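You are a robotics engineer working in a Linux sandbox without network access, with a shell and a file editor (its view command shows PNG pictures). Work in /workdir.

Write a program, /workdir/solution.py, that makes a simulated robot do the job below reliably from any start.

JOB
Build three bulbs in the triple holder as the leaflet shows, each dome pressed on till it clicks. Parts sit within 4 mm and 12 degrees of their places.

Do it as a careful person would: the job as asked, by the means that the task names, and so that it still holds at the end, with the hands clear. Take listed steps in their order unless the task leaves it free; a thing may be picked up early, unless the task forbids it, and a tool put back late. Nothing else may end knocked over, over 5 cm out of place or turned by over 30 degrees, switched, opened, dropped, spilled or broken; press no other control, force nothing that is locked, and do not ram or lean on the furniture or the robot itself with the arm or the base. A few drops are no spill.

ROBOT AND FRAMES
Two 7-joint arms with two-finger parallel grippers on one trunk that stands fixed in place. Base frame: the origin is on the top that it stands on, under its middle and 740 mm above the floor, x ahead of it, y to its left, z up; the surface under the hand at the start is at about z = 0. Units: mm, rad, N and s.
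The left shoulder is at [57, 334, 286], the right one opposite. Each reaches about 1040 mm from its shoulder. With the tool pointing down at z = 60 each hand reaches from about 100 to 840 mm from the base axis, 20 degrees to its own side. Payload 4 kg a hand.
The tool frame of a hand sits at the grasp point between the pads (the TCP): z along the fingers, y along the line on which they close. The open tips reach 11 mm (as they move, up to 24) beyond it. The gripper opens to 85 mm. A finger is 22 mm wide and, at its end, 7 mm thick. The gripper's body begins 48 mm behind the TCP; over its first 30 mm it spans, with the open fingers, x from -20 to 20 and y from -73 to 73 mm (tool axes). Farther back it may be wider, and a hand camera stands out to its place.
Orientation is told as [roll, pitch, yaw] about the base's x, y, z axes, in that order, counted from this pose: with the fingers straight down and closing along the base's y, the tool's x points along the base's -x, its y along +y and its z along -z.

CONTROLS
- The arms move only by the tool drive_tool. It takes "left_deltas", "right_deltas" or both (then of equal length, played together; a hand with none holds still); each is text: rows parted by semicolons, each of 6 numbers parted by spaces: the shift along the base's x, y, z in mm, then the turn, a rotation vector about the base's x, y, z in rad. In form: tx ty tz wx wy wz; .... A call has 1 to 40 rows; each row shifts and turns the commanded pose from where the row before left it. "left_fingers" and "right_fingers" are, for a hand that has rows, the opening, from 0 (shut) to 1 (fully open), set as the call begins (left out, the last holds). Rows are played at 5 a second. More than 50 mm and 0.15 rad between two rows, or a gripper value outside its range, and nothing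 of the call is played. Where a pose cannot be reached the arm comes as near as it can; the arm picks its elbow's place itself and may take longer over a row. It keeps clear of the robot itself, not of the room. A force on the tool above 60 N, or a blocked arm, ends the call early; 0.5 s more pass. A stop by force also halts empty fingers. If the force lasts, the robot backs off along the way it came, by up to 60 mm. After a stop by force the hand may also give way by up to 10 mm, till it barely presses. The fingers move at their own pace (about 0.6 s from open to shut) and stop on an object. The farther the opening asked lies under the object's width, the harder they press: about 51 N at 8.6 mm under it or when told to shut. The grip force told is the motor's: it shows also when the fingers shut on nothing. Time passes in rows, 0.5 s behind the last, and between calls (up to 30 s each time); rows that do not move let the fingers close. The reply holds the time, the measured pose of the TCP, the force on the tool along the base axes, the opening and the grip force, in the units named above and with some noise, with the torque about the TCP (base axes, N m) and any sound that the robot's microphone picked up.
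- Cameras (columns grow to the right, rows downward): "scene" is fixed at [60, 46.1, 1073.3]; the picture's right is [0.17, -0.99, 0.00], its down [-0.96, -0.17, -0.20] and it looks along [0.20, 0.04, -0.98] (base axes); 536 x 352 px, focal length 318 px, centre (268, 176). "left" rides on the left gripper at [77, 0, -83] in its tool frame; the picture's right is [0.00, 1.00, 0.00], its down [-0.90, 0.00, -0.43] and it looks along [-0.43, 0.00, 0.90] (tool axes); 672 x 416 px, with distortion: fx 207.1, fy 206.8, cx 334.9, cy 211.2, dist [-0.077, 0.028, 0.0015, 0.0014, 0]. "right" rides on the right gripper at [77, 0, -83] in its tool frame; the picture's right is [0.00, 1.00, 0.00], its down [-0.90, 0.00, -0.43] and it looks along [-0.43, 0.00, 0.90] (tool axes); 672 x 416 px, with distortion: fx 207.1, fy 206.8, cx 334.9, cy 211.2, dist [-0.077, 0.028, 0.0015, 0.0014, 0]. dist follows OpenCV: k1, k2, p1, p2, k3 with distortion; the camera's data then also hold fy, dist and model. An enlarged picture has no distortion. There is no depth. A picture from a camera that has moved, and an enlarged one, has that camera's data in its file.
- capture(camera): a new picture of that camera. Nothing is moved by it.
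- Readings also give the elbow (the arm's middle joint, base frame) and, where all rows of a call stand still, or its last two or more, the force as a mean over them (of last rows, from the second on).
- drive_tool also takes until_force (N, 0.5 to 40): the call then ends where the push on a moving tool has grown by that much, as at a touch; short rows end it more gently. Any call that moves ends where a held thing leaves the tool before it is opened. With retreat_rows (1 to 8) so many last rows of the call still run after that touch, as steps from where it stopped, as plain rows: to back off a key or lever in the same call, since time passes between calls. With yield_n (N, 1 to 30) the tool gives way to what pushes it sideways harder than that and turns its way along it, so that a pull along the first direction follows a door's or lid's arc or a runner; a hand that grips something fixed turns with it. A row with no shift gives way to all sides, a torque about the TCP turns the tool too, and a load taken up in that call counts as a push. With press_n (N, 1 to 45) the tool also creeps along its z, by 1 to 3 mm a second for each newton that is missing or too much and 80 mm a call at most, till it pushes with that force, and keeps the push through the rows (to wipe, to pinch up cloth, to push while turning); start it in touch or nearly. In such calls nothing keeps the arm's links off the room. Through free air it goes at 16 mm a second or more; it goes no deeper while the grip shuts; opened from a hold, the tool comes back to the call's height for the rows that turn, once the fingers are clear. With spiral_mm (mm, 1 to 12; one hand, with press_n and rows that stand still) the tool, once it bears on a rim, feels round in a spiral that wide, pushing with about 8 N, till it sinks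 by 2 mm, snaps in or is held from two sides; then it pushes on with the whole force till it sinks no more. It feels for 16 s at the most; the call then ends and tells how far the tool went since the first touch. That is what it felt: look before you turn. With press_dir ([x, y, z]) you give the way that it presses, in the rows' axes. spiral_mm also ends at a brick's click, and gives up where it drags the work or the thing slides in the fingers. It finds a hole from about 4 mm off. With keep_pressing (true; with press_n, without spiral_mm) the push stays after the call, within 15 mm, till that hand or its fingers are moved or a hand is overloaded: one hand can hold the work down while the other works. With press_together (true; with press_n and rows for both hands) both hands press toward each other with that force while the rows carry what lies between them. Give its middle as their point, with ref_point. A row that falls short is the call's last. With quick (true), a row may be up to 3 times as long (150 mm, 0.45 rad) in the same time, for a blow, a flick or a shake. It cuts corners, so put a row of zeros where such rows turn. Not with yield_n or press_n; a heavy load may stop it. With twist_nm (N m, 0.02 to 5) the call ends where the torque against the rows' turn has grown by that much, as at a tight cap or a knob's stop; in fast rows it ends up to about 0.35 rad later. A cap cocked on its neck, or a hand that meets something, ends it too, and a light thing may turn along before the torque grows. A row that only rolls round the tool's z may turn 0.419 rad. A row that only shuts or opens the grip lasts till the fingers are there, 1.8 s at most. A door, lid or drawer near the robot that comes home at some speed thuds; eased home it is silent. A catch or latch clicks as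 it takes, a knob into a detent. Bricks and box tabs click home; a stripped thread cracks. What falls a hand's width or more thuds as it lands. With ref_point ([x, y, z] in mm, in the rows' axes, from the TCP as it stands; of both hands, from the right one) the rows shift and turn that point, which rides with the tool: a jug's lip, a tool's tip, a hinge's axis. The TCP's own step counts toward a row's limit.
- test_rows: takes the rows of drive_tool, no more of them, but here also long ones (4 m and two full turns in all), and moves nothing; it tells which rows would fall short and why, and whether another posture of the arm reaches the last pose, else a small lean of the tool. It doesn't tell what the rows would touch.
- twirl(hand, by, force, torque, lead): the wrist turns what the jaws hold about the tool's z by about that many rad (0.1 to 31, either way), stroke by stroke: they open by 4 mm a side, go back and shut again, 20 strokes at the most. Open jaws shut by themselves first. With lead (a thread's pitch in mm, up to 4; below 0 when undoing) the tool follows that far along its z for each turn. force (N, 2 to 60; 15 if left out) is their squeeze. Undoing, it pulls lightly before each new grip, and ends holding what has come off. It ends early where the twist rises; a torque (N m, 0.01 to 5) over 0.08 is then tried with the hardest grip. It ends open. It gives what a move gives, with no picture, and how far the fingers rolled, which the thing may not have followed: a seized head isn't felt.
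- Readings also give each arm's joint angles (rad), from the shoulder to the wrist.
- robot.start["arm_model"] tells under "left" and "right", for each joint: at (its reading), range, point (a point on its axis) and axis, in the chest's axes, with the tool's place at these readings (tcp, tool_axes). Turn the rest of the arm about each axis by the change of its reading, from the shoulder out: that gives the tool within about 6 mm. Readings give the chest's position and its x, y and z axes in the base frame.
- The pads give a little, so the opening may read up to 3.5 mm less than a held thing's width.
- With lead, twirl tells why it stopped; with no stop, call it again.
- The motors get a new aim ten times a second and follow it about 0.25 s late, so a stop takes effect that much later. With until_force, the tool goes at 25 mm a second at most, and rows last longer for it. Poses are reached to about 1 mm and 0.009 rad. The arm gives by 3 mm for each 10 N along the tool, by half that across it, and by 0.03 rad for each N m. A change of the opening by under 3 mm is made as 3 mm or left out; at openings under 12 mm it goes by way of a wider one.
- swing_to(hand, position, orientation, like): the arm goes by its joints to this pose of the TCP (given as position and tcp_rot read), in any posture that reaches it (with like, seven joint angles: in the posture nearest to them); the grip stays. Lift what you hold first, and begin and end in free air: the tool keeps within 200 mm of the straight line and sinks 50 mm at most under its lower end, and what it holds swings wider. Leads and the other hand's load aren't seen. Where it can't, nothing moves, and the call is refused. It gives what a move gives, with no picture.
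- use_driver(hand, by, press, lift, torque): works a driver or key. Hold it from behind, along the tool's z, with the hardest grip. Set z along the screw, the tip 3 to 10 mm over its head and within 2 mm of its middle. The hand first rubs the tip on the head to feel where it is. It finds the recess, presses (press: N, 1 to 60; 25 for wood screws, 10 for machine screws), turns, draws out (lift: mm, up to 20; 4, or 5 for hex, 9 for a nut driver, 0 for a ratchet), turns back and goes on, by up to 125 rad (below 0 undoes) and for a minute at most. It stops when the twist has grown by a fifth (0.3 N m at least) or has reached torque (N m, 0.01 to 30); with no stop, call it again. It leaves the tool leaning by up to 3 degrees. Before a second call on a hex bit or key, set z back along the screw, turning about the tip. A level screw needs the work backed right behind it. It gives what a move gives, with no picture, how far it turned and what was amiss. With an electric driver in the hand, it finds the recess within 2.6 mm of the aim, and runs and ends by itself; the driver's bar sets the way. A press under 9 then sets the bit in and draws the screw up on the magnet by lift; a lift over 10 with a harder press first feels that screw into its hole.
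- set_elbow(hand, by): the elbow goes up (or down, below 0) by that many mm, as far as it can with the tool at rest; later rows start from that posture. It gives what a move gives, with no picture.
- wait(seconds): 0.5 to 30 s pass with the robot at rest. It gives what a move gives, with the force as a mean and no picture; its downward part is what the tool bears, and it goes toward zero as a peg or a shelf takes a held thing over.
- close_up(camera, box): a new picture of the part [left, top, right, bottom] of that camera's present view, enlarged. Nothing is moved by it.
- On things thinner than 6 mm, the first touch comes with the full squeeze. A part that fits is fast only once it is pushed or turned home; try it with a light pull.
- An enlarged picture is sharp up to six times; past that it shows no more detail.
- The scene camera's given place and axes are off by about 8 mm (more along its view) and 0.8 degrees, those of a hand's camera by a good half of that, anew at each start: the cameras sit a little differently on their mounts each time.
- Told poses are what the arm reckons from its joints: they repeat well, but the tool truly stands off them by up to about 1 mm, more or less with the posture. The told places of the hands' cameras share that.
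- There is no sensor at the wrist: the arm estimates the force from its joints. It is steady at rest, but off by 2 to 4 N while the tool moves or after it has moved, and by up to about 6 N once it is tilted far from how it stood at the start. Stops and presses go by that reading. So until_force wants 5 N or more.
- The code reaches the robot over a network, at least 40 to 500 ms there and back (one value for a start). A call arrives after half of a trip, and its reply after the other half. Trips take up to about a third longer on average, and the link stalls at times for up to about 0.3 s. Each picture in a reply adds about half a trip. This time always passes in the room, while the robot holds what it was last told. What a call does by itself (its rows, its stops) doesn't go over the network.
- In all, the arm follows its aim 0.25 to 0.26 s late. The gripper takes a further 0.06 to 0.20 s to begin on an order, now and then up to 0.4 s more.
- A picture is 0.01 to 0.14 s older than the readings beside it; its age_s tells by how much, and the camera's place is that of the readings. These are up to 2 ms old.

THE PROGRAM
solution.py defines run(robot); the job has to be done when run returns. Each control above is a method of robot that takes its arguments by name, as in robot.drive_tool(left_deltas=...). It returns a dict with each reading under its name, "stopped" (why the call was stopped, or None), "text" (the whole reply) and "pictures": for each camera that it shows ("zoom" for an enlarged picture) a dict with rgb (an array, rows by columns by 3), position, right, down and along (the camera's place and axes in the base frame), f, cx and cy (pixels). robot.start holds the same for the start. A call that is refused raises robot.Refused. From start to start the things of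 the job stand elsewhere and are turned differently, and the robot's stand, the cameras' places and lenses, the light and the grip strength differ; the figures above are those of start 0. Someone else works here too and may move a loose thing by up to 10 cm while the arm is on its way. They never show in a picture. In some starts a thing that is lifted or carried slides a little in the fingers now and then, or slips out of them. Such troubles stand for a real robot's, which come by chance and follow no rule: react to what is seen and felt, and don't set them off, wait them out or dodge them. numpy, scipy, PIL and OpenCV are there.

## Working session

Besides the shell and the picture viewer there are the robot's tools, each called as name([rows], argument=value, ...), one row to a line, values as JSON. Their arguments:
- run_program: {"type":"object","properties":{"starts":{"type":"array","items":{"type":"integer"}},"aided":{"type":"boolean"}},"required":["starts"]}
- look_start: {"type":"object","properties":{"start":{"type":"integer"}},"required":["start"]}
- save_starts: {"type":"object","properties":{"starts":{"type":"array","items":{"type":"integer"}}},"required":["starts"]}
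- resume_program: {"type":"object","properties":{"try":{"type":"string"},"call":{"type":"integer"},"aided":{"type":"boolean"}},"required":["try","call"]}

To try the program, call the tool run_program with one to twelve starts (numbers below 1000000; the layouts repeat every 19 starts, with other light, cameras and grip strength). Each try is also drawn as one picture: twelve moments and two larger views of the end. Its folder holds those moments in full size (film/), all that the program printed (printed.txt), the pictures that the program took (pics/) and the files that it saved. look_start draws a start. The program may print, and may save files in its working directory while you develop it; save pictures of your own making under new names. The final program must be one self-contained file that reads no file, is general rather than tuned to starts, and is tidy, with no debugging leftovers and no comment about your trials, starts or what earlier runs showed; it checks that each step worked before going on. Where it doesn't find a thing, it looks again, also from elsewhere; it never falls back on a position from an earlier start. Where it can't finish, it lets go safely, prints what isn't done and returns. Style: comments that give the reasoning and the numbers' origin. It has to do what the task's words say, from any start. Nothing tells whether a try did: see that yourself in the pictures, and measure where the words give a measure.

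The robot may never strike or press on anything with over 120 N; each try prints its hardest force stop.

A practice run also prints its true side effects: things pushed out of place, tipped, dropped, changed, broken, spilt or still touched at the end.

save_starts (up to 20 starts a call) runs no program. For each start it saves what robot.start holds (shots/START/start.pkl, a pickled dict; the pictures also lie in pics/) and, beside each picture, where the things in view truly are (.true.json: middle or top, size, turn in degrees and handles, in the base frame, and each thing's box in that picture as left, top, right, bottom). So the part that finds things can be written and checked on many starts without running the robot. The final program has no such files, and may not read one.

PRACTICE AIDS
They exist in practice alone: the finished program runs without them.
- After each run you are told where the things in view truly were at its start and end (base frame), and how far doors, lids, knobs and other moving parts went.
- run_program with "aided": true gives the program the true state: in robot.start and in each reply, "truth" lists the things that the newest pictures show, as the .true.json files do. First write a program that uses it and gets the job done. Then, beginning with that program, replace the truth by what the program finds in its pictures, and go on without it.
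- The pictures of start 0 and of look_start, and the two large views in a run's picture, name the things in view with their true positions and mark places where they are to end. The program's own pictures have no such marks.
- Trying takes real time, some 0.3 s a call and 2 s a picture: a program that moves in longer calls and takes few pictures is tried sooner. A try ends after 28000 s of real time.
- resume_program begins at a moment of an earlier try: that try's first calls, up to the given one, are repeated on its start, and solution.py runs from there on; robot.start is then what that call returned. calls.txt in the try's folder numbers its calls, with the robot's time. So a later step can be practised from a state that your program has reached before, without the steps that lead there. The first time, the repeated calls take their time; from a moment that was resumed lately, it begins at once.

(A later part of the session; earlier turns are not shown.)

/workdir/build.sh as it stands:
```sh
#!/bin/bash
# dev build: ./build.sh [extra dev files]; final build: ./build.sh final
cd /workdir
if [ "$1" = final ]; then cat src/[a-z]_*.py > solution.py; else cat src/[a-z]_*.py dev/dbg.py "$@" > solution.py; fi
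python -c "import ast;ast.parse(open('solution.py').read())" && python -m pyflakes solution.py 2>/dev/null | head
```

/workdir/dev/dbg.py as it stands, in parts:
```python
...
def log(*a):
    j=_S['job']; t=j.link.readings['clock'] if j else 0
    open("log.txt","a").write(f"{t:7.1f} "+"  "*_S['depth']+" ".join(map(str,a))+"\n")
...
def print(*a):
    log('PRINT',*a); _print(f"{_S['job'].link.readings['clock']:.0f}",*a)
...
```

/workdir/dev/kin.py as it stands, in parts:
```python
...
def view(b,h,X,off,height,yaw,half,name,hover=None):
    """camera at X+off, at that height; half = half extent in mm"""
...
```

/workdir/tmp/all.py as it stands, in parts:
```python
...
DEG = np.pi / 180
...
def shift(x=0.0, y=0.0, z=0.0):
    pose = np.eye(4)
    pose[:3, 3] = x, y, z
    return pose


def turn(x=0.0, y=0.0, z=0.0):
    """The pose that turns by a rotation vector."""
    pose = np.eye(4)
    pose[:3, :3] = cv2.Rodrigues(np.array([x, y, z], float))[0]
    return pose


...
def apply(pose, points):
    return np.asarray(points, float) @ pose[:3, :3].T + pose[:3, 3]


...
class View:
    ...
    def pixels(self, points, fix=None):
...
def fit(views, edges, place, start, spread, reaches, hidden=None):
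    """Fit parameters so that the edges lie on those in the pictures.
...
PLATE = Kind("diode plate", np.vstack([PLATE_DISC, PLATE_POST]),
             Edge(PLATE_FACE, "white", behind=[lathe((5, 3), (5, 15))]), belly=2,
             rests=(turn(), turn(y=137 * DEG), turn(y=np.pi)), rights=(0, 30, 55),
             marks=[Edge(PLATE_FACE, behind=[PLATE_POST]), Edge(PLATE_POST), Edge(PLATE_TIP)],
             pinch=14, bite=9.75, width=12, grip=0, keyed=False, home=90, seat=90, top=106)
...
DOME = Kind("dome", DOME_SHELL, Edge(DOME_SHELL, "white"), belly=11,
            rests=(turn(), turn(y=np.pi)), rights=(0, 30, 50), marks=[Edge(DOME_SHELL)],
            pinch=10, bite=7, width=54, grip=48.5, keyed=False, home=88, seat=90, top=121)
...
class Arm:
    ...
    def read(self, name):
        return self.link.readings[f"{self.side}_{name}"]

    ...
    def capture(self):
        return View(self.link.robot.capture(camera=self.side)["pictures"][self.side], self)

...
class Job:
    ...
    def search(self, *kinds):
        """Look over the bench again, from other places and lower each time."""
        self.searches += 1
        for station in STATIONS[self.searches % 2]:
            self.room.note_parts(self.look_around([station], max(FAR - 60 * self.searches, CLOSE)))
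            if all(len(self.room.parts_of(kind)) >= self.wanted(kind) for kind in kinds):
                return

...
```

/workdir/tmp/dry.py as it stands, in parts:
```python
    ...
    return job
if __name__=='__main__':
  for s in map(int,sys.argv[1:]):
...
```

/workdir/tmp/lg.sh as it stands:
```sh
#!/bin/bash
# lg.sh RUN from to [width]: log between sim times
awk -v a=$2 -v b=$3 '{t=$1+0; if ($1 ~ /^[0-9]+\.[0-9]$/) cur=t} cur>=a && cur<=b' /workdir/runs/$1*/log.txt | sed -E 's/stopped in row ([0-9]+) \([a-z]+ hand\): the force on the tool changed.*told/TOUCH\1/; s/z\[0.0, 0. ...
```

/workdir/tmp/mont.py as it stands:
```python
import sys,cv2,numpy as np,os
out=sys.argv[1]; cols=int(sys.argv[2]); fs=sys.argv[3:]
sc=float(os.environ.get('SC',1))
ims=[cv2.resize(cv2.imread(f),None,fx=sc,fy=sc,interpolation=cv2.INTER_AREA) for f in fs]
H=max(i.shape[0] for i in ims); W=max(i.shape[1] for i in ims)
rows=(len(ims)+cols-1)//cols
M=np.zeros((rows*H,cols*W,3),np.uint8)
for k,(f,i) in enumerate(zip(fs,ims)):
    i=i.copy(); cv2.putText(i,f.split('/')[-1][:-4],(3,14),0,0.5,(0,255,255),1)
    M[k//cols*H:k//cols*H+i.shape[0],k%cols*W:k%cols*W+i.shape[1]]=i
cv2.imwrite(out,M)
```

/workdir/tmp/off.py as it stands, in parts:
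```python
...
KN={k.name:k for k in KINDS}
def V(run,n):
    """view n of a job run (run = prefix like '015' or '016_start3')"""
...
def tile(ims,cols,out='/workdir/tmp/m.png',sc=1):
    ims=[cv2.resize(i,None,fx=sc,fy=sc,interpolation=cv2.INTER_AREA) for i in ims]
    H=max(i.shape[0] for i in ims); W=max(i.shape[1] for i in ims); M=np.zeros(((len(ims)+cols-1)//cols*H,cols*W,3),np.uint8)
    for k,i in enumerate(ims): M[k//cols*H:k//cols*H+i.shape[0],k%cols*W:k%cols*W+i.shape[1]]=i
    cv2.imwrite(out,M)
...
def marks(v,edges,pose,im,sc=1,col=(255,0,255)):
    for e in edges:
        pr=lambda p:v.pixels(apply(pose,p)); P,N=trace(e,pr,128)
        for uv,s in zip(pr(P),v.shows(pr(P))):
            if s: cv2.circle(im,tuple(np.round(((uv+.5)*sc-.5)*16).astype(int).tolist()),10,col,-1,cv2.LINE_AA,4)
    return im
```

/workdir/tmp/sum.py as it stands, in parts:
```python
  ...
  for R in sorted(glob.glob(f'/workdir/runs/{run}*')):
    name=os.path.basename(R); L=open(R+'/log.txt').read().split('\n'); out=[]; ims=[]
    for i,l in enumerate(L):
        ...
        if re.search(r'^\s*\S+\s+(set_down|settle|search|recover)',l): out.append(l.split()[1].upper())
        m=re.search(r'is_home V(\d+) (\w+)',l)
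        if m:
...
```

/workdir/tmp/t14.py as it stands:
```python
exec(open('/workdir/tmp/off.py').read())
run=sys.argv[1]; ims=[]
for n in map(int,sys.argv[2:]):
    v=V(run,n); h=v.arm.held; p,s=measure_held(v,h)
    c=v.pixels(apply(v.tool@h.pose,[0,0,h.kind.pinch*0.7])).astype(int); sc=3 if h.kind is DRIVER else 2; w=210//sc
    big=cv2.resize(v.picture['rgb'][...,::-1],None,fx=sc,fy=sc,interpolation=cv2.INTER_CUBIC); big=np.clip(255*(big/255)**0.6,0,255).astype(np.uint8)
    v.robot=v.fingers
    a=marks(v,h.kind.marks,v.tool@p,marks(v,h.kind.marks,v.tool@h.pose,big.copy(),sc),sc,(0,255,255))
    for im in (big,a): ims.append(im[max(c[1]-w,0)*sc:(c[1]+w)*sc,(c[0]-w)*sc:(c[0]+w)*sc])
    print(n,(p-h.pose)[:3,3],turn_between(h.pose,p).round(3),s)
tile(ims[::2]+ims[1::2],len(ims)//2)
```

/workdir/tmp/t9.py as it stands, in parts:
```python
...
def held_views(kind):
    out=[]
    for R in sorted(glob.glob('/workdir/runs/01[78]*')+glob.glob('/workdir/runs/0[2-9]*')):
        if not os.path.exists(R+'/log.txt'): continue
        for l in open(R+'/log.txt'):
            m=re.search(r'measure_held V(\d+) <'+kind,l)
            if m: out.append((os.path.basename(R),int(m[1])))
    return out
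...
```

View /workdir/tmp/m.png

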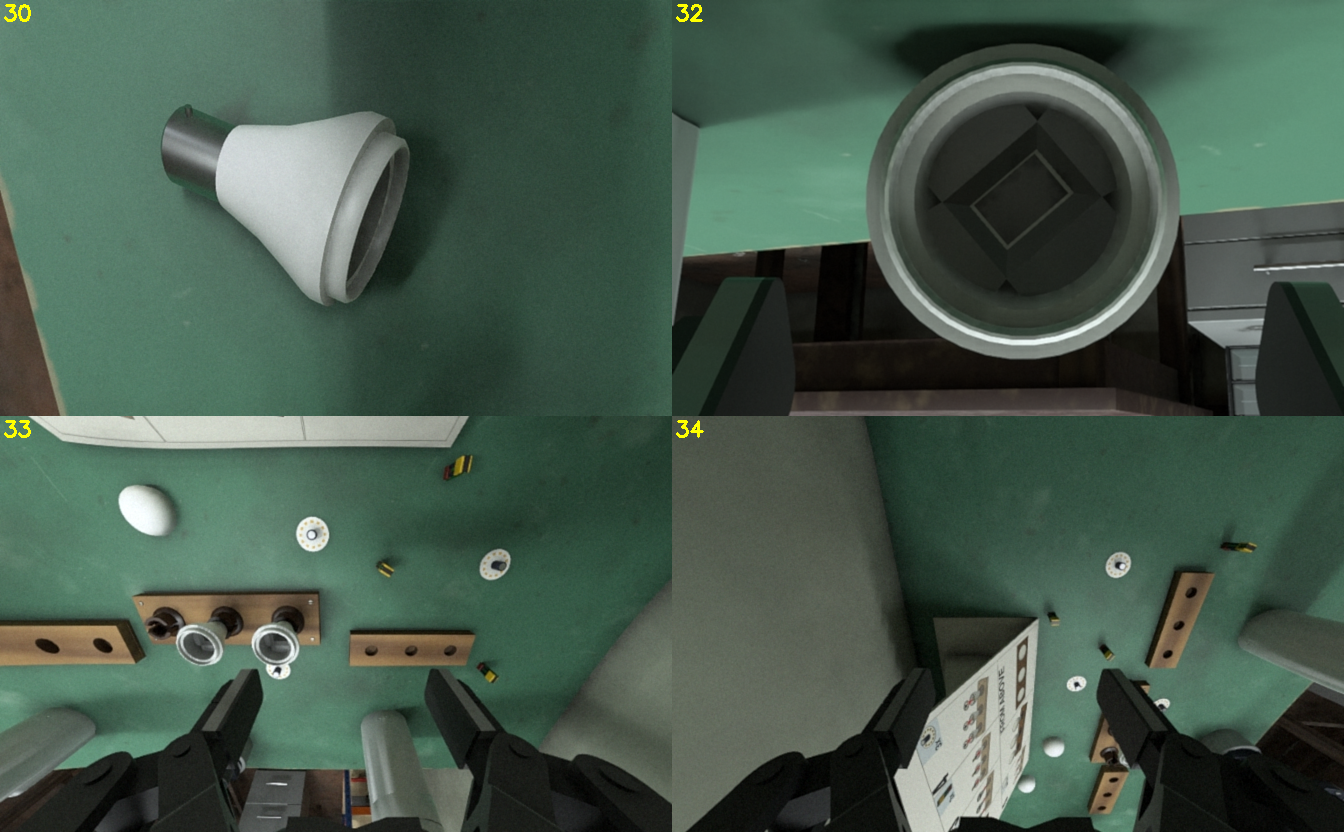

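```bash
cd /workdir && awk '$2>294 && $2<306' runs/023_start29/calls.txt; cat > solution.py <<'E'
import numpy as np
def run(robot):
    def show(r): print(r['clock'],r['left_position'],r['left_ft_force'],r['left_finger_gap'],r['left_finger_force'],r['stopped'],r.get('heard'))
    robot.capture(camera='left')
    for i in range(5):
        show(robot.drive_tool(left_deltas='0 0 6 0 0 0'))
        robot.capture(camera='left')
E
```

```text
155 295.9 s drive_tool
156 296.3 s close_up
157 299.1 s drive_tool
158 301.1 s drive_tool
159 303.2 s drive_tool
160 305.1 s drive_tool
```

resume_program(try="023_start29", call=158)

```text
start 29: the program ran to its end; ended at 311 s after 11 calls; force stops 0; side effects: lb body0 is still touched; picture: runs/024_start29/film.png
truly, at the start (base frame, mm): bulb housing middle [82.0, 194.0, 35.0], turned 109.0 degrees; lamp driver middle [483.0, -365.0, 19.0], turned 2.0 degrees; diode plate middle [202.0, -134.0, 8.0], turned -142.0 degrees; bulb housing middle [346.0, 157.0, 35.0], turned 96.0 degrees; lamp driver middle [208.0, -485.0, 19.0], turned -18.0 degrees; diode plate middle [379.0, -453.0, 8.0], turned 53.0 degrees; bulb housing middle [233.0, 36.0, 35.0], turned -179.0 degrees; lamp driver middle [375.0, -295.0, 19.0], turned 60.0 degrees; diode plate middle [415.0, -204.0, 8.0], turned 152.0 degrees; bulb dome middle [509.0, 173.0, 16.0], turned 56.0 degrees; bulb dome middle [445.0, -2.0, 16.0], turned 179.0 degrees; bulb dome middle [362.0, 444.0, 16.0], turned -6.0 degrees; leaflet middle [603.0, -150.0, 133.0], turned -90.0 degrees; housing board middle [260.0, 220.0, 11.0], turned -90.0 degrees
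truly, at the end (base frame, mm): bulb housing middle [0.0, 228.0, 44.0], turned 86.0 degrees; lamp driver middle [483.0, -365.0, 19.0], turned 2.0 degrees; diode plate middle [202.0, -134.0, 8.0], turned -142.0 degrees; bulb housing middle [300.0, -75.0, 59.0], turned 90.0 degrees; lamp driver middle [208.0, -485.0, 19.0], turned -18.0 degrees; diode plate middle [379.0, -453.0, 8.0], turned 53.0 degrees; bulb housing middle [300.0, -165.0, 59.0], turned -90.0 degrees; lamp driver middle [375.0, -295.0, 19.0], turned 60.0 degrees; diode plate middle [415.0, -204.0, 8.0], turned 152.0 degrees; bulb dome middle [509.0, 173.0, 16.0], turned 56.0 degrees; bulb dome middle [445.0, -2.0, 16.0], turned 179.0 degrees; bulb dome middle [362.0, 444.0, 16.0], turned -6.0 degrees; housing board middle [260.0, 220.0, 11.0], turned -90.0 degrees; driver board block middle [250.0, -350.0, 9.0], turned -90.0 degrees
302.9 [29.4, 216.9, 42.6] [2.7, 1.2, -1.1] 52.8 0.1 None None
304.6 [29.4, 216.6, 48.6] [1.2, -1.2, -0.6] 52.8 39.3 None None
306.3 [29.4, 216.6, 54.7] [0.9, 0.2, -1.9] 52.8 39.3 None None
308.0 [29.0, 216.6, 60.2] [2.8, -0.5, -1.9] 52.8 38.5 None None
309.9 [29.2, 217.0, 66.1] [2.2, -0.3, -0.8] 52.8 38.8 None None
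```

```bash
cd /workdir && ls runs/024_start29/pics | head -20; python tmp/mont.py tmp/m.png 2 $(ls runs/024_start29/pics/*left.png | sed -n '1p;2p;3p;6p'); cat > solution.py <<'E'
import numpy as np
def run(robot):
    def show(r): print(r['clock'],r['left_position'],r['left_ft_force'],r['left_finger_gap'],r['left_finger_force'],r['stopped'],r.get('heard'))
    print(robot.start['text'])
    robot.capture(camera='left'); robot.capture(camera='scene')
    show(robot.drive_tool(left_deltas='5 -2 10 0 0 0;5 -2 10 0 0 0;5 -2 10 0 0 0'))
    robot.capture(camera='left')
E
```

```text
193_left.json
193_left.png
195_left.json
195_left.png
197_left.json
197_left.png
199_left.json
199_left.png
201_left.json
201_left.png
203_left.json
203_left.png
```

View /workdir/tmp/m.png

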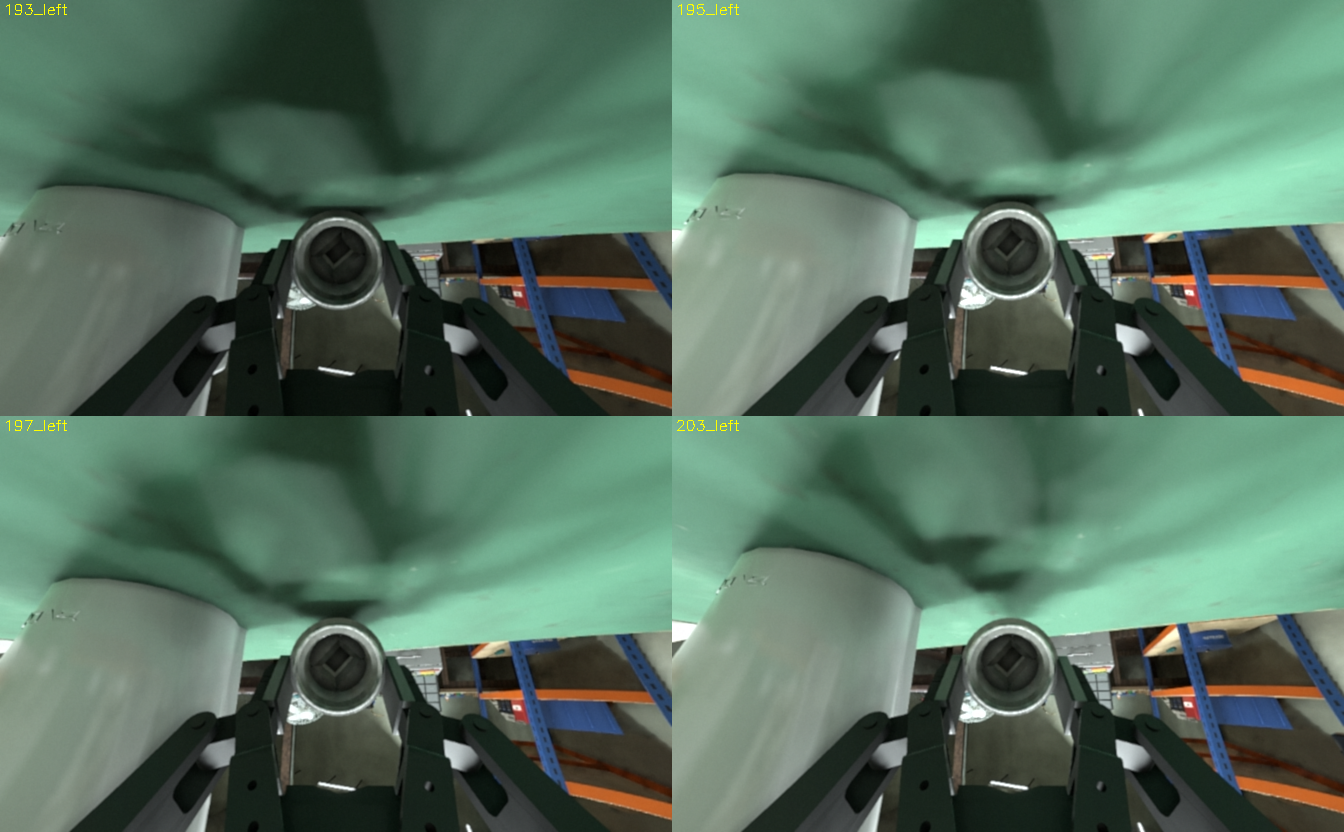

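resume_program(try="023_start29", call=159)

```text
start 29: the program ran to its end; ended at 306 s after 4 calls; force stops 0; side effects: lb body0 is still touched; picture: runs/025_start29/film.png
truly, at the start (base frame, mm): bulb housing middle [82.0, 194.0, 35.0], turned 109.0 degrees; lamp driver middle [483.0, -365.0, 19.0], turned 2.0 degrees; diode plate middle [202.0, -134.0, 8.0], turned -142.0 degrees; bulb housing middle [346.0, 157.0, 35.0], turned 96.0 degrees; lamp driver middle [208.0, -485.0, 19.0], turned -18.0 degrees; diode plate middle [379.0, -453.0, 8.0], turned 53.0 degrees; bulb housing middle [233.0, 36.0, 35.0], turned -179.0 degrees; lamp driver middle [375.0, -295.0, 19.0], turned 60.0 degrees; diode plate middle [415.0, -204.0, 8.0], turned 152.0 degrees; bulb dome middle [509.0, 173.0, 16.0], turned 56.0 degrees; bulb dome middle [445.0, -2.0, 16.0], turned 179.0 degrees; bulb dome middle [362.0, 444.0, 16.0], turned -6.0 degrees; leaflet middle [603.0, -150.0, 133.0], turned -90.0 degrees; housing board middle [260.0, 220.0, 11.0], turned -90.0 degrees
truly, at the end (base frame, mm): bulb housing middle [14.0, 223.0, 75.0], turned 82.0 degrees; lamp driver middle [483.0, -365.0, 19.0], turned 2.0 degrees; diode plate middle [202.0, -134.0, 8.0], turned -142.0 degrees; bulb housing middle [300.0, -75.0, 59.0], turned 90.0 degrees; lamp driver middle [208.0, -485.0, 19.0], turned -18.0 degrees; diode plate middle [379.0, -453.0, 8.0], turned 53.0 degrees; bulb housing middle [300.0, -165.0, 59.0], turned -90.0 degrees; lamp driver middle [375.0, -295.0, 19.0], turned 60.0 degrees; diode plate middle [415.0, -204.0, 8.0], turned 152.0 degrees; bulb dome middle [509.0, 173.0, 16.0], turned 56.0 degrees; bulb dome middle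 [445.0, -2.0, 16.0], turned 179.0 degrees; bulb dome middle [362.0, 444.0, 16.0], turned -6.0 degrees; housing board middle [260.0, 220.0, 11.0], turned -90.0 degrees; driver board block middle [250.0, -350.0, 9.0], turned -90.0 degrees
clock: 302.7
left_position: [29.6, 216.6, 61.2]
left_tcp_rot: [-0.004, -0.785, 2.763]
left_ft_force: [2.3, 1.1, -1.0]
left_wrist_torque: [-0.11, 0.22, 0.11]
left_finger_gap: 52.8
left_finger_force: 38.8
left_joint angles: [0.482, 0.833, -0.494, 2.463, -0.065, 0.604, -0.515]
left_elbow: [337.0, 192.0, 571.1]
right_position: [280.2, -548.5, 409.3]
right_tcp_rot: [0.0, 0.003, 2.351]
right_ft_force: [-2.0, 0.0, -0.4]
right_wrist_torque: [-0.09, -0.19, -0.11]
right_finger_gap: 85.2
right_finger_force: 0.2
right_joint angles: [-0.351, -0.026, 0.424, 1.555, 0.01, 1.606, -0.016]
right_elbow: [50.2, -333.1, 707.0]
left joints allow a turn about the tool's z of: [5.411, -4.363]
chest position: [-0.1, -0.1, 285.7]
chest axes: [[1.0, 0.0, 0.0], [0.0, 1.0, 0.0], [0.0, 0.0, 1.0]]
305.5 [44.1, 211.2, 92.1] [0.6, -0.1, -0.8] 52.8 39.0 None None
```

```bash
cd /workdir && ./build.sh; FULL=1 python tmp/sum.py 023_start32 023_start35 023_start37 | cut -c1-420; python tmp/sum.py 023_start2[06] 023_start3[013]
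```

```text
023_start32 SEARCH 
 231 ho r held[-1.2, -1.4, 68.5] s0.91 dz+0.1 ok 
 275 ho l held[0.2, -0.1, 69.3] s0.89 dz-0.2 ok 
 326 ho r held[-1.6, -1.8, 69.3] s0.90 dz-0.2 ok 
 363 dr r held[1.3, -0.1, 53.6] s0.80 dz-0.7 ok 
 403 dr r held[-0.2, -0.3, 54.5] s0.75 dz+0.0 NOTHOME(V50) SETTLE 
 456 dr r held[2.4, -0.2, 54.4] s0.76 dz+1.1 NOTHOME(V55) SETTLE SEARCH 
 555 di r held[-0.1, -1.0, 29.0] s0.85 dz+0.0 ok SEARCH 
 607 di r held[2.2, -0.9, 30.0] s0.87 dz-0.2 ok 
 664 di r l-22 SET_DOWN 
 708 di l held[2.3, 1.4, 28.8] s0.93 dz+6.1 held[1.3, 0.3, 29.4] s0.90 dz+2.5 held[1.2, 0.5, 29.5] s0.88 dz+2.1 held[1.1, 0.5, 29.5] s0.93 dz+2.5 held[1.1, 0.2, 29.6] s0.96 dz+2.2 [the diode plate does not go in.] RECOVER SET_DOWN NOTHOME(V88) ok [a diode plate is not in its place.] RECOVER 
 796 di l held[0.2, 0.8, 27.3] s0.85 dz+1.2 ok 
 829 do l held[-0.0, 0.2, 24.7] s0.94 dz-1.2 ok p20 p30 p38* 
 888 do l held[-0.3, -0.1, 23.4] s0.92 dz+0.8 ok p20 p30* 
 941 do l held[-0.9, 0.1, 24.2] s0.98 dz-0.7 ok p20 p30 p38* [All three bulbs are built.]
023_start35 
 156 ho l held[-0.7, 0.6, 67.7] s0.96 dz+0.1 ok 
 194 ho l [a housing has moved.] RECOVER 
 226 ho LYING0.28 r l45 [a housing has moved.] RECOVER 
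 256 ho LYING0.28 l l-30 SET_DOWN 
 325 ho l l-22 SET_DOWN 
 355 ho l held[0.6, 0.5, 67.6] s0.99 dz-0.1 ok 
 409 ho l held[-1.0, 0.1, 68.0] s0.95 dz-0.1 ok 
 457 dr r held[-0.8, 0.5, 53.7] s0.72 dz-0.7 ok 
 493 dr r held[-0.8, 0.8, 54.8] s0.81 dz+0.3 ok 
 531 dr r SET_DOWN 
 571 dr l held[0.8, 0.6, 54.3] s0.74 dz+0.2 ok 
 615 di r held[0.1, 0.8, 29.4] s0.85 dz-0.4 ok 
 652 di r held[-0.4, -0.9, 29.9] s1.00 dz-0.1 ok 
 693 di r SET_DOWN 
 729 di l held[0.4, 0.0, 28.8] s1.00 dz-0.1 ok 
 764 do l held[-0.4, -0.1, 23.9] s0.98 dz+2.3 ok p20* 
 815 do l held[0.1, -0.3, 24.2] s1.00 dz+2.1 ok p20 p30 p38* 
 885 do r held[0.2, -0.1, 23.8] s1.00 dz+1.5 ok p20 p30* [All three bulbs are built.]
023_start37 
 158 ho l held[-0.6, 0.4, 67.8] s0.96 dz+0.5 ok 
 188 ho l held[-1.0, -0.1, 68.5] s0.96 dz+0.2 ok 
 228 ho l l-22 SET_DOWN 
 248 ho l held[-0.4, 0.3, 68.5] s0.93 dz+0.1 ok 
 277 dr l held[-1.0, 0.2, 53.8] s0.92 dz-1.2 ok 
 318 dr r held[1.4, 0.2, 54.6] s0.83 dz+0.8 ok 
 353 dr r held[-0.6, 0.2, 54.0] s0.81 dz-0.7 ok 
 396 di l held[-0.8, -0.3, 29.3] s0.90 dz+0.1 ok 
 432 di r held[-0.1, -0.3, 28.8] s0.98 dz-0.3 ok 
 462 di r THUD [the part slipped from the fingers.] RECOVER NOTHOME(V64) ok [a diode plate is not in its place.] RECOVER 
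 488 di r held[0.1, -0.5, 28.7] s0.88 dz+0.1 ok 
 515 do r held[-0.2, -0.3, 24.0] s0.96 dz-0.8 ok p20* 
 565 do l held[0.4, 0.1, 24.2] s0.94 dz+1.8 ok p20 p30 p38* 
 632 do l held[-0.7, -0.0, 23.3] s0.98 dz-0.8 ok p20* [All three bulbs are built.]
023_start20  235 ho r l-22 SET_DOWN  | 384 dr r SET_DOWN 
023_start26  314 dr r held[0.2, 0.4, 54.3] s0.88 dz-0.2 NOTHOME(V41) SETTLE 
023_start30  366 dr r l-30 SET_DOWN 
023_start31  336 dr r held[-0.3, 0.5, 54.6] s0.79 dz-0.3 NOTHOME(V46) SETTLE 
023_start33  411 dr r l-30 SET_DOWN 
```

```bash
cd /workdir && cat > tmp/t15.py <<'E'
# is_home details: t15.py kind [run>=]
exec(open('/workdir/tmp/off.py').read())
import re
def home_views(kind):
    for R in sorted(glob.glob('/workdir/runs/0[2-9]*')):
        if not os.path.exists(R+'/log.txt'): continue
        L=open(R+'/log.txt').read().split('\n')
        for i,l in enumerate(L):
            m=re.search(r'is_home V(\d+) '+kind+r'\D*? P\[(.*?)\]h(\S+?)z',l)
            if m: yield os.path.basename(R),int(m[1]),shift(*np.array(m[2].split(),float))@turn(z=float(m[3])*DEG),'True' in L[i+1]
if __name__=='__main__':
  kind=KN[{'diode':'diode plate'}.get(sys.argv[1],sys.argv[1])]; ims=[]
  for run,n,axis,ok in home_views(sys.argv[1]):
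    v=V(run,n); home=axis@shift(z=kind.home); edges = kind.marks if kind is PLATE else [kind.edge]
    x,s=fit([v],edges,lambda x:(home@shift(*x[:3])@turn(z=x[3]),None),[0,0,0,0],[1,1,2,.05],(2,1,.6))
    if not ok or s<0.72 or abs(x[2])>1.5:
        print(run,n,ok,x,round(s,2))
        if run!='023_start28':
            big=cv2.resize(v.picture['rgb'][...,::-1],None,fx=4,fy=4,interpolation=cv2.INTER_CUBIC); marks(v,edges,home@shift(*x[:3])@turn(z=x[3]),big,4)
            c=(v.pixels(apply(home,[0,0,kind.belly]))*4).astype(int); im=big[c[1]-180:c[1]+180,c[0]-180:c[0]+180].copy(); cv2.putText(im,f'{run[-2:]} {n} {ok}',(3,20),0,.7,(0,255,255),2); ims.append(im)
  tile(ims[:10],5)
E
python tmp/t15.py driver
```

```text
020_start46 55 True [ 0.4  -0.42  1.62 -0.04] 0.98
020_start46 66 True [-0.13 -0.22  2.26  0.  ] 1.0
020_start55 52 True [-0.24  0.11  2.03 -0.  ] 1.0
022_start21 41 True [-0.43 -0.23  1.78  0.05] 0.98
022_start21 49 True [ 1.43 -0.34  1.83 -0.  ] 1.0
022_start23 36 True [-0.54  0.89  2.13 -0.01] 1.0
022_start23 41 True [-0.13  0.66  2.44  0.05] 1.0
022_start23 49 True [-0.    0.39  2.51  0.02] 1.0
022_start24 36 True [0.19 0.49 1.88 0.01] 1.0
022_start24 49 True [-0.43 -0.14  1.59 -0.04] 1.0
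022_start53 53 True [ 0.18  0.01  1.59 -0.02] 1.0
022_start53 61 True [-0.67 -0.48  1.78  0.04] 0.98
023_start20 39 True [ 0.29 -0.52  2.31 -0.01] 1.0
023_start20 44 True [ 0.62 -0.21  2.19  0.02] 1.0
023_start26 36 True [0.21 0.07 2.15 0.01] 1.0
023_start26 41 False [-0.26 -0.13  2.76  0.06] 1.0
023_start26 46 True [1.25 1.03 2.05 0.02] 1.0
023_start28 36 True [-0.28 -0.41  2.    0.  ] 1.0
023_start28 41 False [0. 0. 0. 0.] 0.0
023_start28 52 False [0. 0. 0. 0.] 0.0
023_start28 59 False [0. 0. 0. 0.] 0.0
023_start28 79 False [0. 0. 0. 0.] 0.0
023_start28 85 True [0.16 0.53 1.81 0.03] 0.98
023_start28 91 False [0. 0. 0. 0.] 0.0
023_start28 98 False [0. 0. 0. 0.] 0.0
023_start28 105 False [0. 0. 0. 0.] 0.0
023_start30 36 True [0.29 0.35 1.94 0.01] 1.0
023_start30 41 True [ 0.85 -0.57  2.2  -0.04] 1.0
023_start30 49 True [-0.22  0.28  1.54  0.04] 0.98
023_start31 36 True [-0.12  0.    1.74 -0.04] 0.97
023_start31 41 True [-0.02 -0.13  2.16  0.01] 1.0
023_start31 46 False [ 0.43  0.83  2.64 -0.01] 1.0
023_start32 45 True [-0.21 -0.43  2.4   0.02] 1.0
023_start32 50 False [ 0.17  0.22  2.36 -0.04] 0.98
023_start32 55 False [ 0.21 -0.33  2.54 -0.01] 0.98
023_start32 88 True [-0.19  0.02  1.98 -0.06] 0.98
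023_start33 36 True [-0.49  0.5   2.   -0.02] 1.0
023_start33 41 True [ 0.6  -0.36  2.41 -0.  ] 1.0
023_start35 50 True [-0.06 -0.5   1.74  0.01] 1.0
023_start35 55 True [0.64 0.14 1.89 0.02] 0.97
023_start37 39 True [ 0.56 -0.28  1.67 -0.02] 1.0
023_start37 49 True [ 0.22 -0.03  2.04 -0.  ] 0.98
```

View /workdir/tmp/m.png

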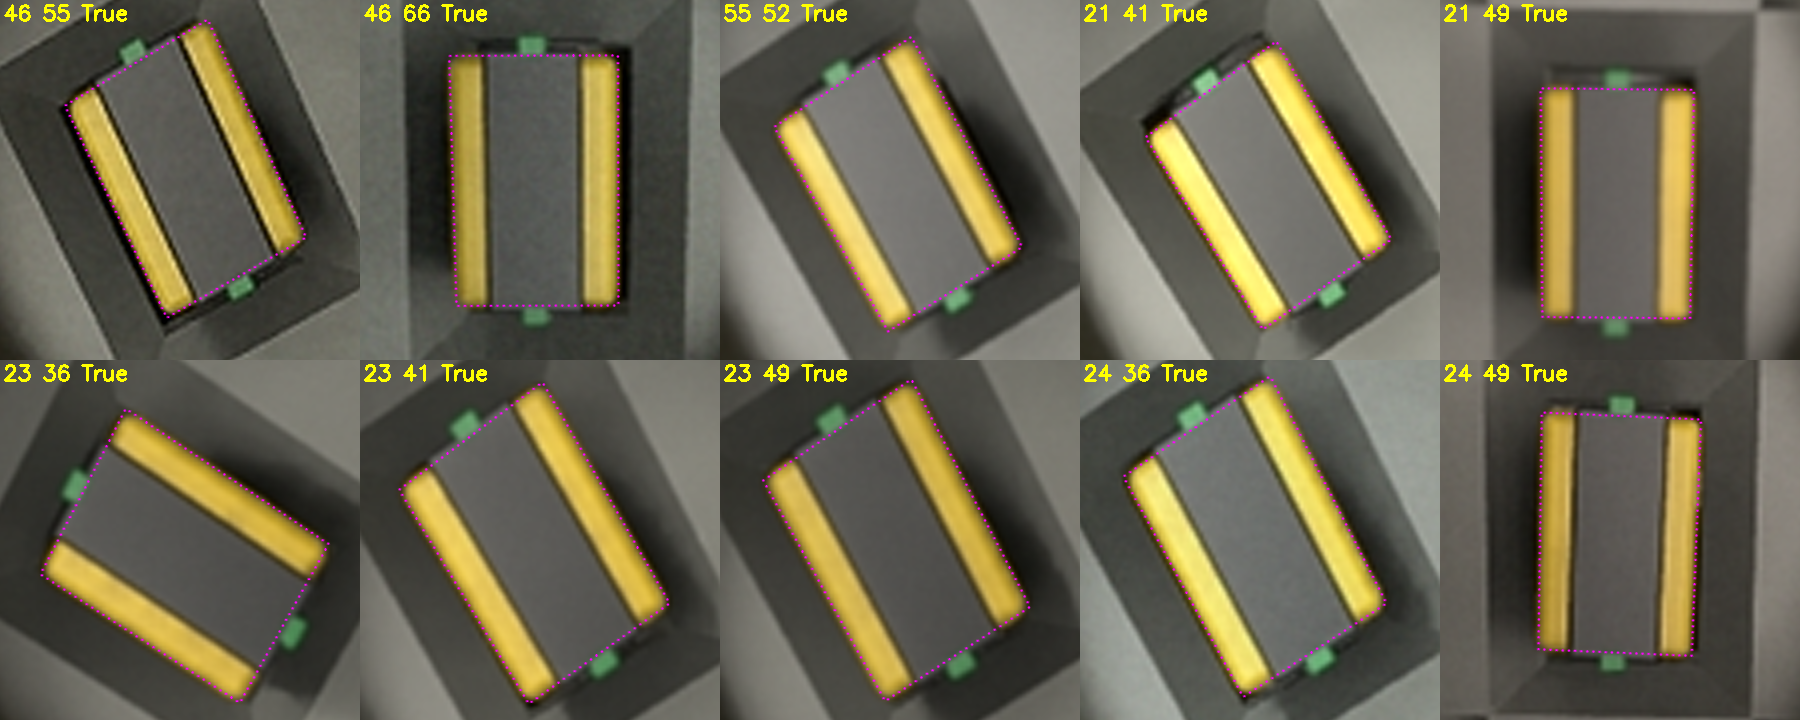

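```bash
cd /workdir && tmp/lg.sh 023_start32 708 745 150 | grep -v '^   *<' | head -48; grep -n 'calibrate' -A40 runs/023_start32/log.txt | grep -- '-> None \[' | cut -c1-150; python tmp/t14.py 023_start32 $(grep 'measure_held.*diode' runs/023_start32/log.txt | sed -E 's/.* V([0-9]+) .*/\1/' | sed -n '3p;4p;5p;8p')
```

```text
  708.1   . drive l 3  [388.5, 30.1, 70.5] F [1.6, 0.1, -0.7] g 25.6 q3 0.18 ez 625   
  708.1   take <diode plate [389.   30.8   2. ] yaw -0 zz 1.00 s0.93 t1.58 o1> Pick(left h315 l0 w12.2)
  708.1     V81 left f 1200
  711.3     . drive l 9 {'until_force': 12} [388.7, 30.9, 28.5] F [1.1, -0.4, 0.1] g 25.6 q3 0.152 ez 602   
  713.1     . drive l 3 {'fingers': 0.0} [388.8, 30.7, 28.7] F [1.2, -0.5, 0.3] g 12.1 q3 0.152 ez 602   
  715.3     . drive l 3  [389.2, 30.4, 52.5] F [0.2, -0.3, 0.0] g 12.1 q3 0.183 ez 615   
  715.3   -> (left, 2)
  715.3 insert left 2
  716.9   . drive l 2  [389.0, 30.7, 90.3] F [1.1, -0.2, -1.7] g 12.1 q3 0.199 ez 634   
  718.7   . drive l 5  [285.1, -31.8, 137.3] F [1.9, 1.1, -0.1] g 12.1 q3 0.052 ez 659   
  718.7   V82 left f 411
  718.7   measure_held V82 <diode plate [ 0.3 -0.1 26.7] yaw -45 zz -1.00 s1.00 t0.00 o1>
  718.7     -> (P[ 2.31  1.4  28.76]h-45.1z[-0.002, 0.002, -1.0], 0.93)
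  718.7   find_seat V82 left 2 arr(416, 672)
  718.7     -> P[299.62 -85.12   0.  ]h90.2
  721.0   . drive l 2  [300.2, -82.4, 137.4] F [0.4, -0.1, 0.1] g 12.1 q3 0.045 ez 639   
  721.0   lower left P[300.44 -82.55 118.76]h-74.9z[-0.002, 0.001, -1.0] 94.50
  722.0     . drive l 1  [300.2, -82.9, 131.2] F [0.8, 0.3, 0.0] g 12.1 q3 0.079 ez 637   
  723.1     . drive l 1  [300.4, -82.2, 129.0] F [0.5, -1.1, -0.2] g 12.1 q3 0.073 ez 636   
  724.1     . drive l 1  [300.5, -82.4, 126.3] F [0.4, -0.9, 0.7] g 12.1 q3 0.073 ez 635   
  726.0     . drive l 7 {'until_force': 7} [301.1, -82.1, 124.9] F [0.3, -0.1, -1.4] g 12.1 q3 0.075 ez 634 stopped in row 4 (left hand): the force on
  726.0     -> False
  727.3   . drive l 2  [300.3, -83.1, 137.9] F [0.5, 0.2, -1.3] g 12.1 q3 0.073 ez 639   
  728.5   . drive l 2  [284.1, -30.2, 137.2] F [1.2, -0.6, 0.4] g 12.1 q3 0.065 ez 660   
  728.5   V83 left f 409
  728.5   measure_held V83 <diode plate [ 2.3  1.4 26.8] yaw -45 zz -1.00 s1.00 t0.00 o1>
  728.5     -> (P[ 1.26  0.3  29.43]h-45.2z[0.074, 0.002, -0.997], 0.90)
  728.5   find_seat V83 left 2 arr(416, 672)
  728.5     -> P[299.22 -85.49   0.  ]h90.2
  730.7   . drive l 2  [298.8, -83.0, 137.2] F [0.0, 1.2, -0.6] g 12.1 q3 0.045 ez 647   
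  730.7   lower left P[298.68 -82.09 119.26]h-74.9z[0.017, -0.072, -0.997] 94.50
  731.7     . drive l 1  [298.6, -81.8, 131.7] F [0.1, -0.5, -0.6] g 12.1 q3 0.044 ez 647   
  732.7     . drive l 1  [299.0, -82.6, 128.9] F [-0.4, 0.2, 0.6] g 12.1 q3 0.044 ez 645   
  733.8     . drive l 1  [298.6, -81.0, 126.5] F [0.6, -0.5, 0.1] g 12.1 q3 0.04 ez 645   
  735.8     . drive l 7 {'until_force': 7} [299.1, -82.3, 121.8] F [0.4, -0.2, 0.7] g 12.1 q3 0.033 ez 643 stopped in row 6 (left hand): the force on 
  735.8     -> False
  737.1   . drive l 2  [298.7, -81.8, 137.2] F [0.9, 0.0, -0.6] g 12.1 q3 0.035 ez 649   
  738.3   . drive l 2  [285.1, -31.7, 137.6] F [0.7, -0.3, 0.2] g 12.1 q3 0.049 ez 659   
  738.3   V84 left f 412
  738.3   measure_held V84 <diode plate [ 1.4  0.3 27.4] yaw -45 zz -1.00 s1.00 t0.00 o1>
  738.3     -> (P[ 1.16  0.48 29.46]h-45.2z[0.074, 0.002, -0.997], 0.88)
  738.3   find_seat V84 left 2 arr(416, 672)
  738.3     -> P[299.54 -84.94   0.  ]h90.2
  740.5   . drive l 2  [298.8, -82.8, 136.6] F [0.4, 1.4, 0.2] g 12.1 q3 0.024 ez 648   
  740.5   lower left P[299.49 -82.72 119.38]h-74.9z[0.017, -0.072, -0.997] 94.50
  741.5     . drive l 1  [300.2, -82.6, 131.4] F [-0.4, -0.3, 0.3] g 12.1 q3 0.023 ez 646   
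  742.5     . drive l 1  [298.9, -82.8, 129.1] F [0.5, -0.4, 0.7] g 12.1 q3 0.023 ez 645   
  743.6     . drive l 1  [299.4, -82.8, 126.4] F [0.9, -0.7, -0.1] g 12.1 q3 0.024 ez 644   
64-   93.7   -> None [ 3.01  2.14 -0.16] [-0.34 -0.31 -0.07] P[ 299.11 -174.68    0.  ]h90.2z[0.0, 0.0, 1.0] cpu1.0
93-  137.9   -> None [ 3.83 -4.35 -1.99] [0.38 0.05 0.81] P[ 299.92 -173.68    0.  ]h89.9z[0.0, 0.0, 1.0] cpu1.1
82 [2.06 1.46 0.06] [ 0. -0. -0.] 0.9338842975206612
83 [-1.06 -1.1   0.68] [ 0.   -0.07  0.  ] 0.8976377952755905
84 [-0.09  0.17  0.03] [ 0. -0. -0.] 0.875968992248062
93 [ 1.01  0.71 -1.62] [ 0.   -0.01  0.  ] 0.85
```

View /workdir/tmp/m.png

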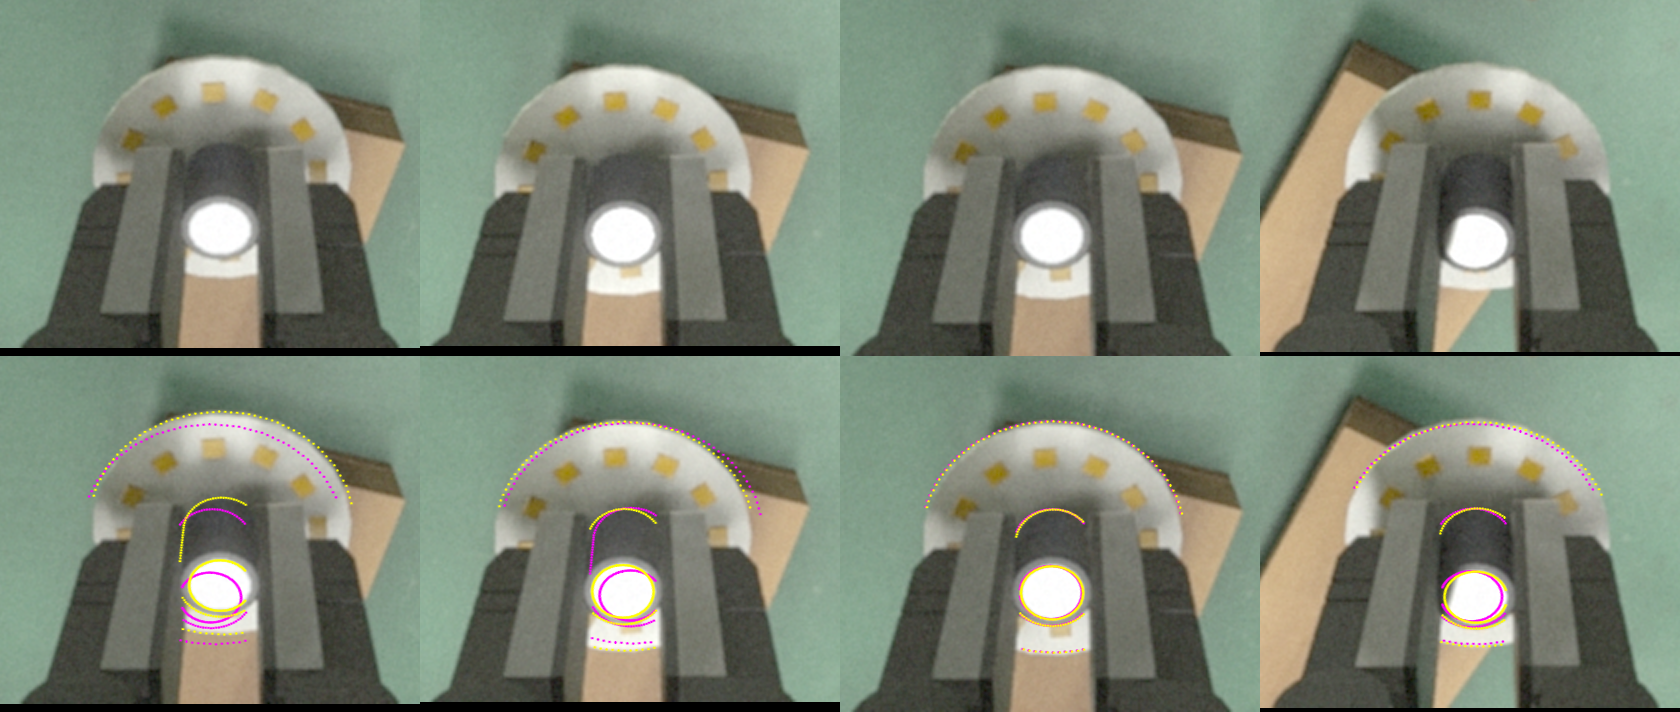

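```bash
cd /workdir && cat > tmp/t16.py <<'E'
__name__='x'
exec(open('/workdir/tmp/t9.py').read())
def both(view,held):
    pinch = shift(*apply(held.pose, [0, 0, held.kind.pinch]))
    moved=lambda x: shift(*x[:3]) @ pinch @ turn(y=x[3]) @ np.linalg.inv(pinch) @ held.pose
    squeeze = np.diag([1, view.arm.gap / DOME.width if held.kind is DOME else 1, 1, 1])
    def best(spread,tilts):
        return max((fit([view], held.kind.marks, lambda x: (view.tool @ squeeze @ moved(x), None),[a,0,0,t], spread,(3,2,1,.6), lambda _: view.fingers)
             for a,t in itertools.product((0,-4,4,-8,8),tilts)),key=lambda r:r[1]-0.015*np.abs(r[0]*[1,1,1,30]).sum())
    return best([3,1,.1,.002],(0,)),best([3,1,3,.03],(0,-.2,.2))
for kind in sys.argv[1:]:
    rows=[]
    for run,n in held_views(kind):
        v=V(run,n); (a,sa),(b,sb)=both(v,v.arm.held); rows.append([sa,sb,*a[:2],*b])
        if abs(b[2])>(2.5 if kind=='driver' else 1.2) or abs(b[3])>0.05 or abs(a[0])>1.8 or sa<0.65: print(kind[:3],run[:3],run[9:],n,'null',a[:2].round(1),round(sa,2),'loose',b[:3].round(1),round(b[3],2),round(sb,2))
    rows=np.array(rows); print(kind,len(rows),'median',np.median(rows,0),'sd',1.48*np.median(abs(rows-np.median(rows,0)),0))
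E
(python tmp/t16.py driver housing > tmp/o1.txt &  python tmp/t16.py diode dome > tmp/o2.txt; wait); cat tmp/o1.txt tmp/o2.txt
```

```text
dri 017 0 31 null [-0.5  0.8] 0.63 loose [-0.5  0.8 -0. ] 0.0 0.63
dri 018 27 46 null [-1.4 -0.2] 0.63 loose [ 0.4 -0.3 -2.5] -0.03 0.7
dri 018 27 51 null [-1.  -0.4] 0.85 loose [-2.9 -0.2  3. ] 0.0 0.84
dri 018 36 48 null [-2.9  1.2] 0.88 loose [-3.   1.2  0. ] 0.0 0.88
dri 022 23 48 null [-0.8  1. ] 0.69 loose [ 2.8  0.7 -5.9] -0.01 0.61
dri 022 24 35 null [ 2.2 -1. ] 0.74 loose [ 1.6 -0.9  0.8] 0.01 0.74
dri 023 28 40 null [-0.2  0.7] 0.86 loose [ 4.7 -0.  -7.6] -0.03 0.63
dri 023 28 50 null [-1.1  0.6] 0.86 loose [ 1.5 -0.4 -4. ] -0.02 0.64
dri 023 28 57 null [0.5 0.5] 0.81 loose [  7.8  -0.  -11.4] -0.05 0.76
dri 023 28 89 null [0.3 0.6] 0.86 loose [  8.4   0.1 -12.8] -0.05 0.74
dri 023 28 96 null [ 0.3 -1.2] 0.51 loose [ 0.5  0.2 -0.3] 0.0 0.74
dri 023 30 40 null [ 1.8 -1.3] 0.78 loose [ 2.4 -1.4 -1.1] 0.01 0.68
dri 023 33 35 null [-2.5 -0.1] 0.81 loose [-2.5 -0.1 -0.1] 0.0 0.81
dri 023 33 40 null [-1.8  0.1] 0.79 loose [-1.6  0.1 -0.5] 0.0 0.81
driver 68 median [ 0.82  0.81 -0.18  0.15  0.17  0.07 -0.18  0.  ] sd [0.07 0.09 0.79 0.65 0.88 0.59 0.55 0.  ]
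hou 018 27 30 null [-1.4 -0.1] 0.85 loose [-0.3 -0.1 -1.2] -0.02 0.86
hou 018 36 25 null [-2.6  0.1] 0.6 loose [ 0.3  0.3 -2.2] -0.01 0.93
hou 018 36 26 null [-0.7 -0.7] 0.94 loose [ 0.  -0.7 -1.2] -0.0 0.93
hou 020 46 25 null [-1.2  0.1] 0.81 loose [ 0.1  0.2 -1.7] -0.01 0.96
hou 020 46 30 null [-0.5  0.2] 0.79 loose [ 0.7  0.1 -1.7] -0.01 0.93
hou 020 46 33 null [-0.2  0. ] 0.72 loose [-0.7  0.1 -0.1] -0.05 0.89
hou 022 24 25 null [ 2.1 -0.4] 0.91 loose [ 2.1 -0.4 -0.1] -0.01 0.9
hou 023 26 20 null [-2.5 -0.2] 0.64 loose [-4.1 -0.1 -2.3] 0.03 0.89
hou 023 30 25 null [-1.7  0.9] 0.65 loose [-0.2  1.3 -2.5] -0.0 0.88
housing 74 median [ 0.93  0.92 -0.28  0.01 -0.09  0.06 -0.24 -0.01] sd [0.05 0.03 0.59 0.57 0.71 0.64 0.31 0.  ]
dio 018 36 58 null [-0.9  1.3] 0.97 loose [ 0.   1.3 -1.3] 0.0 0.87
dio 022 21 53 null [0.3 0.6] 0.87 loose [ 1.2  0.6 -1.3] 0.0 0.84
dio 022 21 63 null [-0.4  0.6] 0.87 loose [ 0.7  0.6 -1.5] -0.0 0.86
dio 022 23 53 null [-0.4  0.9] 0.85 loose [-0.4  0.9 -0. ] 0.08 0.97
dio 022 23 58 null [-0.   0.8] 0.82 loose [-0.4  0.7  0.4] 0.06 0.95
dio 023 30 53 null [-0.5 -0.7] 0.98 loose [ 0.6 -0.8 -1.5] 0.0 0.84
dio 023 32 66 null [-0.4 -0.9] 0.85 loose [ 0.6 -0.9 -1.3] -0.0 0.86
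dio 023 32 82 null [2.1 1.5] 0.94 loose [1.2 1.4 1.3] -0.0 0.9
dio 023 32 83 null [ 0.4 -1. ] 0.79 loose [-0.  -1.1  0.7] -0.08 0.9
dio 023 32 93 null [-0.   0.8] 0.8 loose [ 1.1  0.7 -1.6] -0.01 0.85
diode 59 median [ 0.91  0.88  0.21 -0.11  0.51 -0.11 -0.39  0.  ] sd [0.06 0.04 0.51 0.83 0.83 0.84 0.62 0.  ]
dom 022 21 78 null [-0.4 -0.2] 1.0 loose [ 0.3  0.  -1.2] 0.02 0.98
dom 023 32 98 null [-0.   0.2] 0.96 loose [ 0.6  0.2 -1.3] 0.0 0.96
dome 51 median [ 0.98  1.   -0.04 -0.19  0.1  -0.15 -0.37  0.  ] sd [0.03 0.   0.52 0.35 0.56 0.38 0.51 0.01]
```

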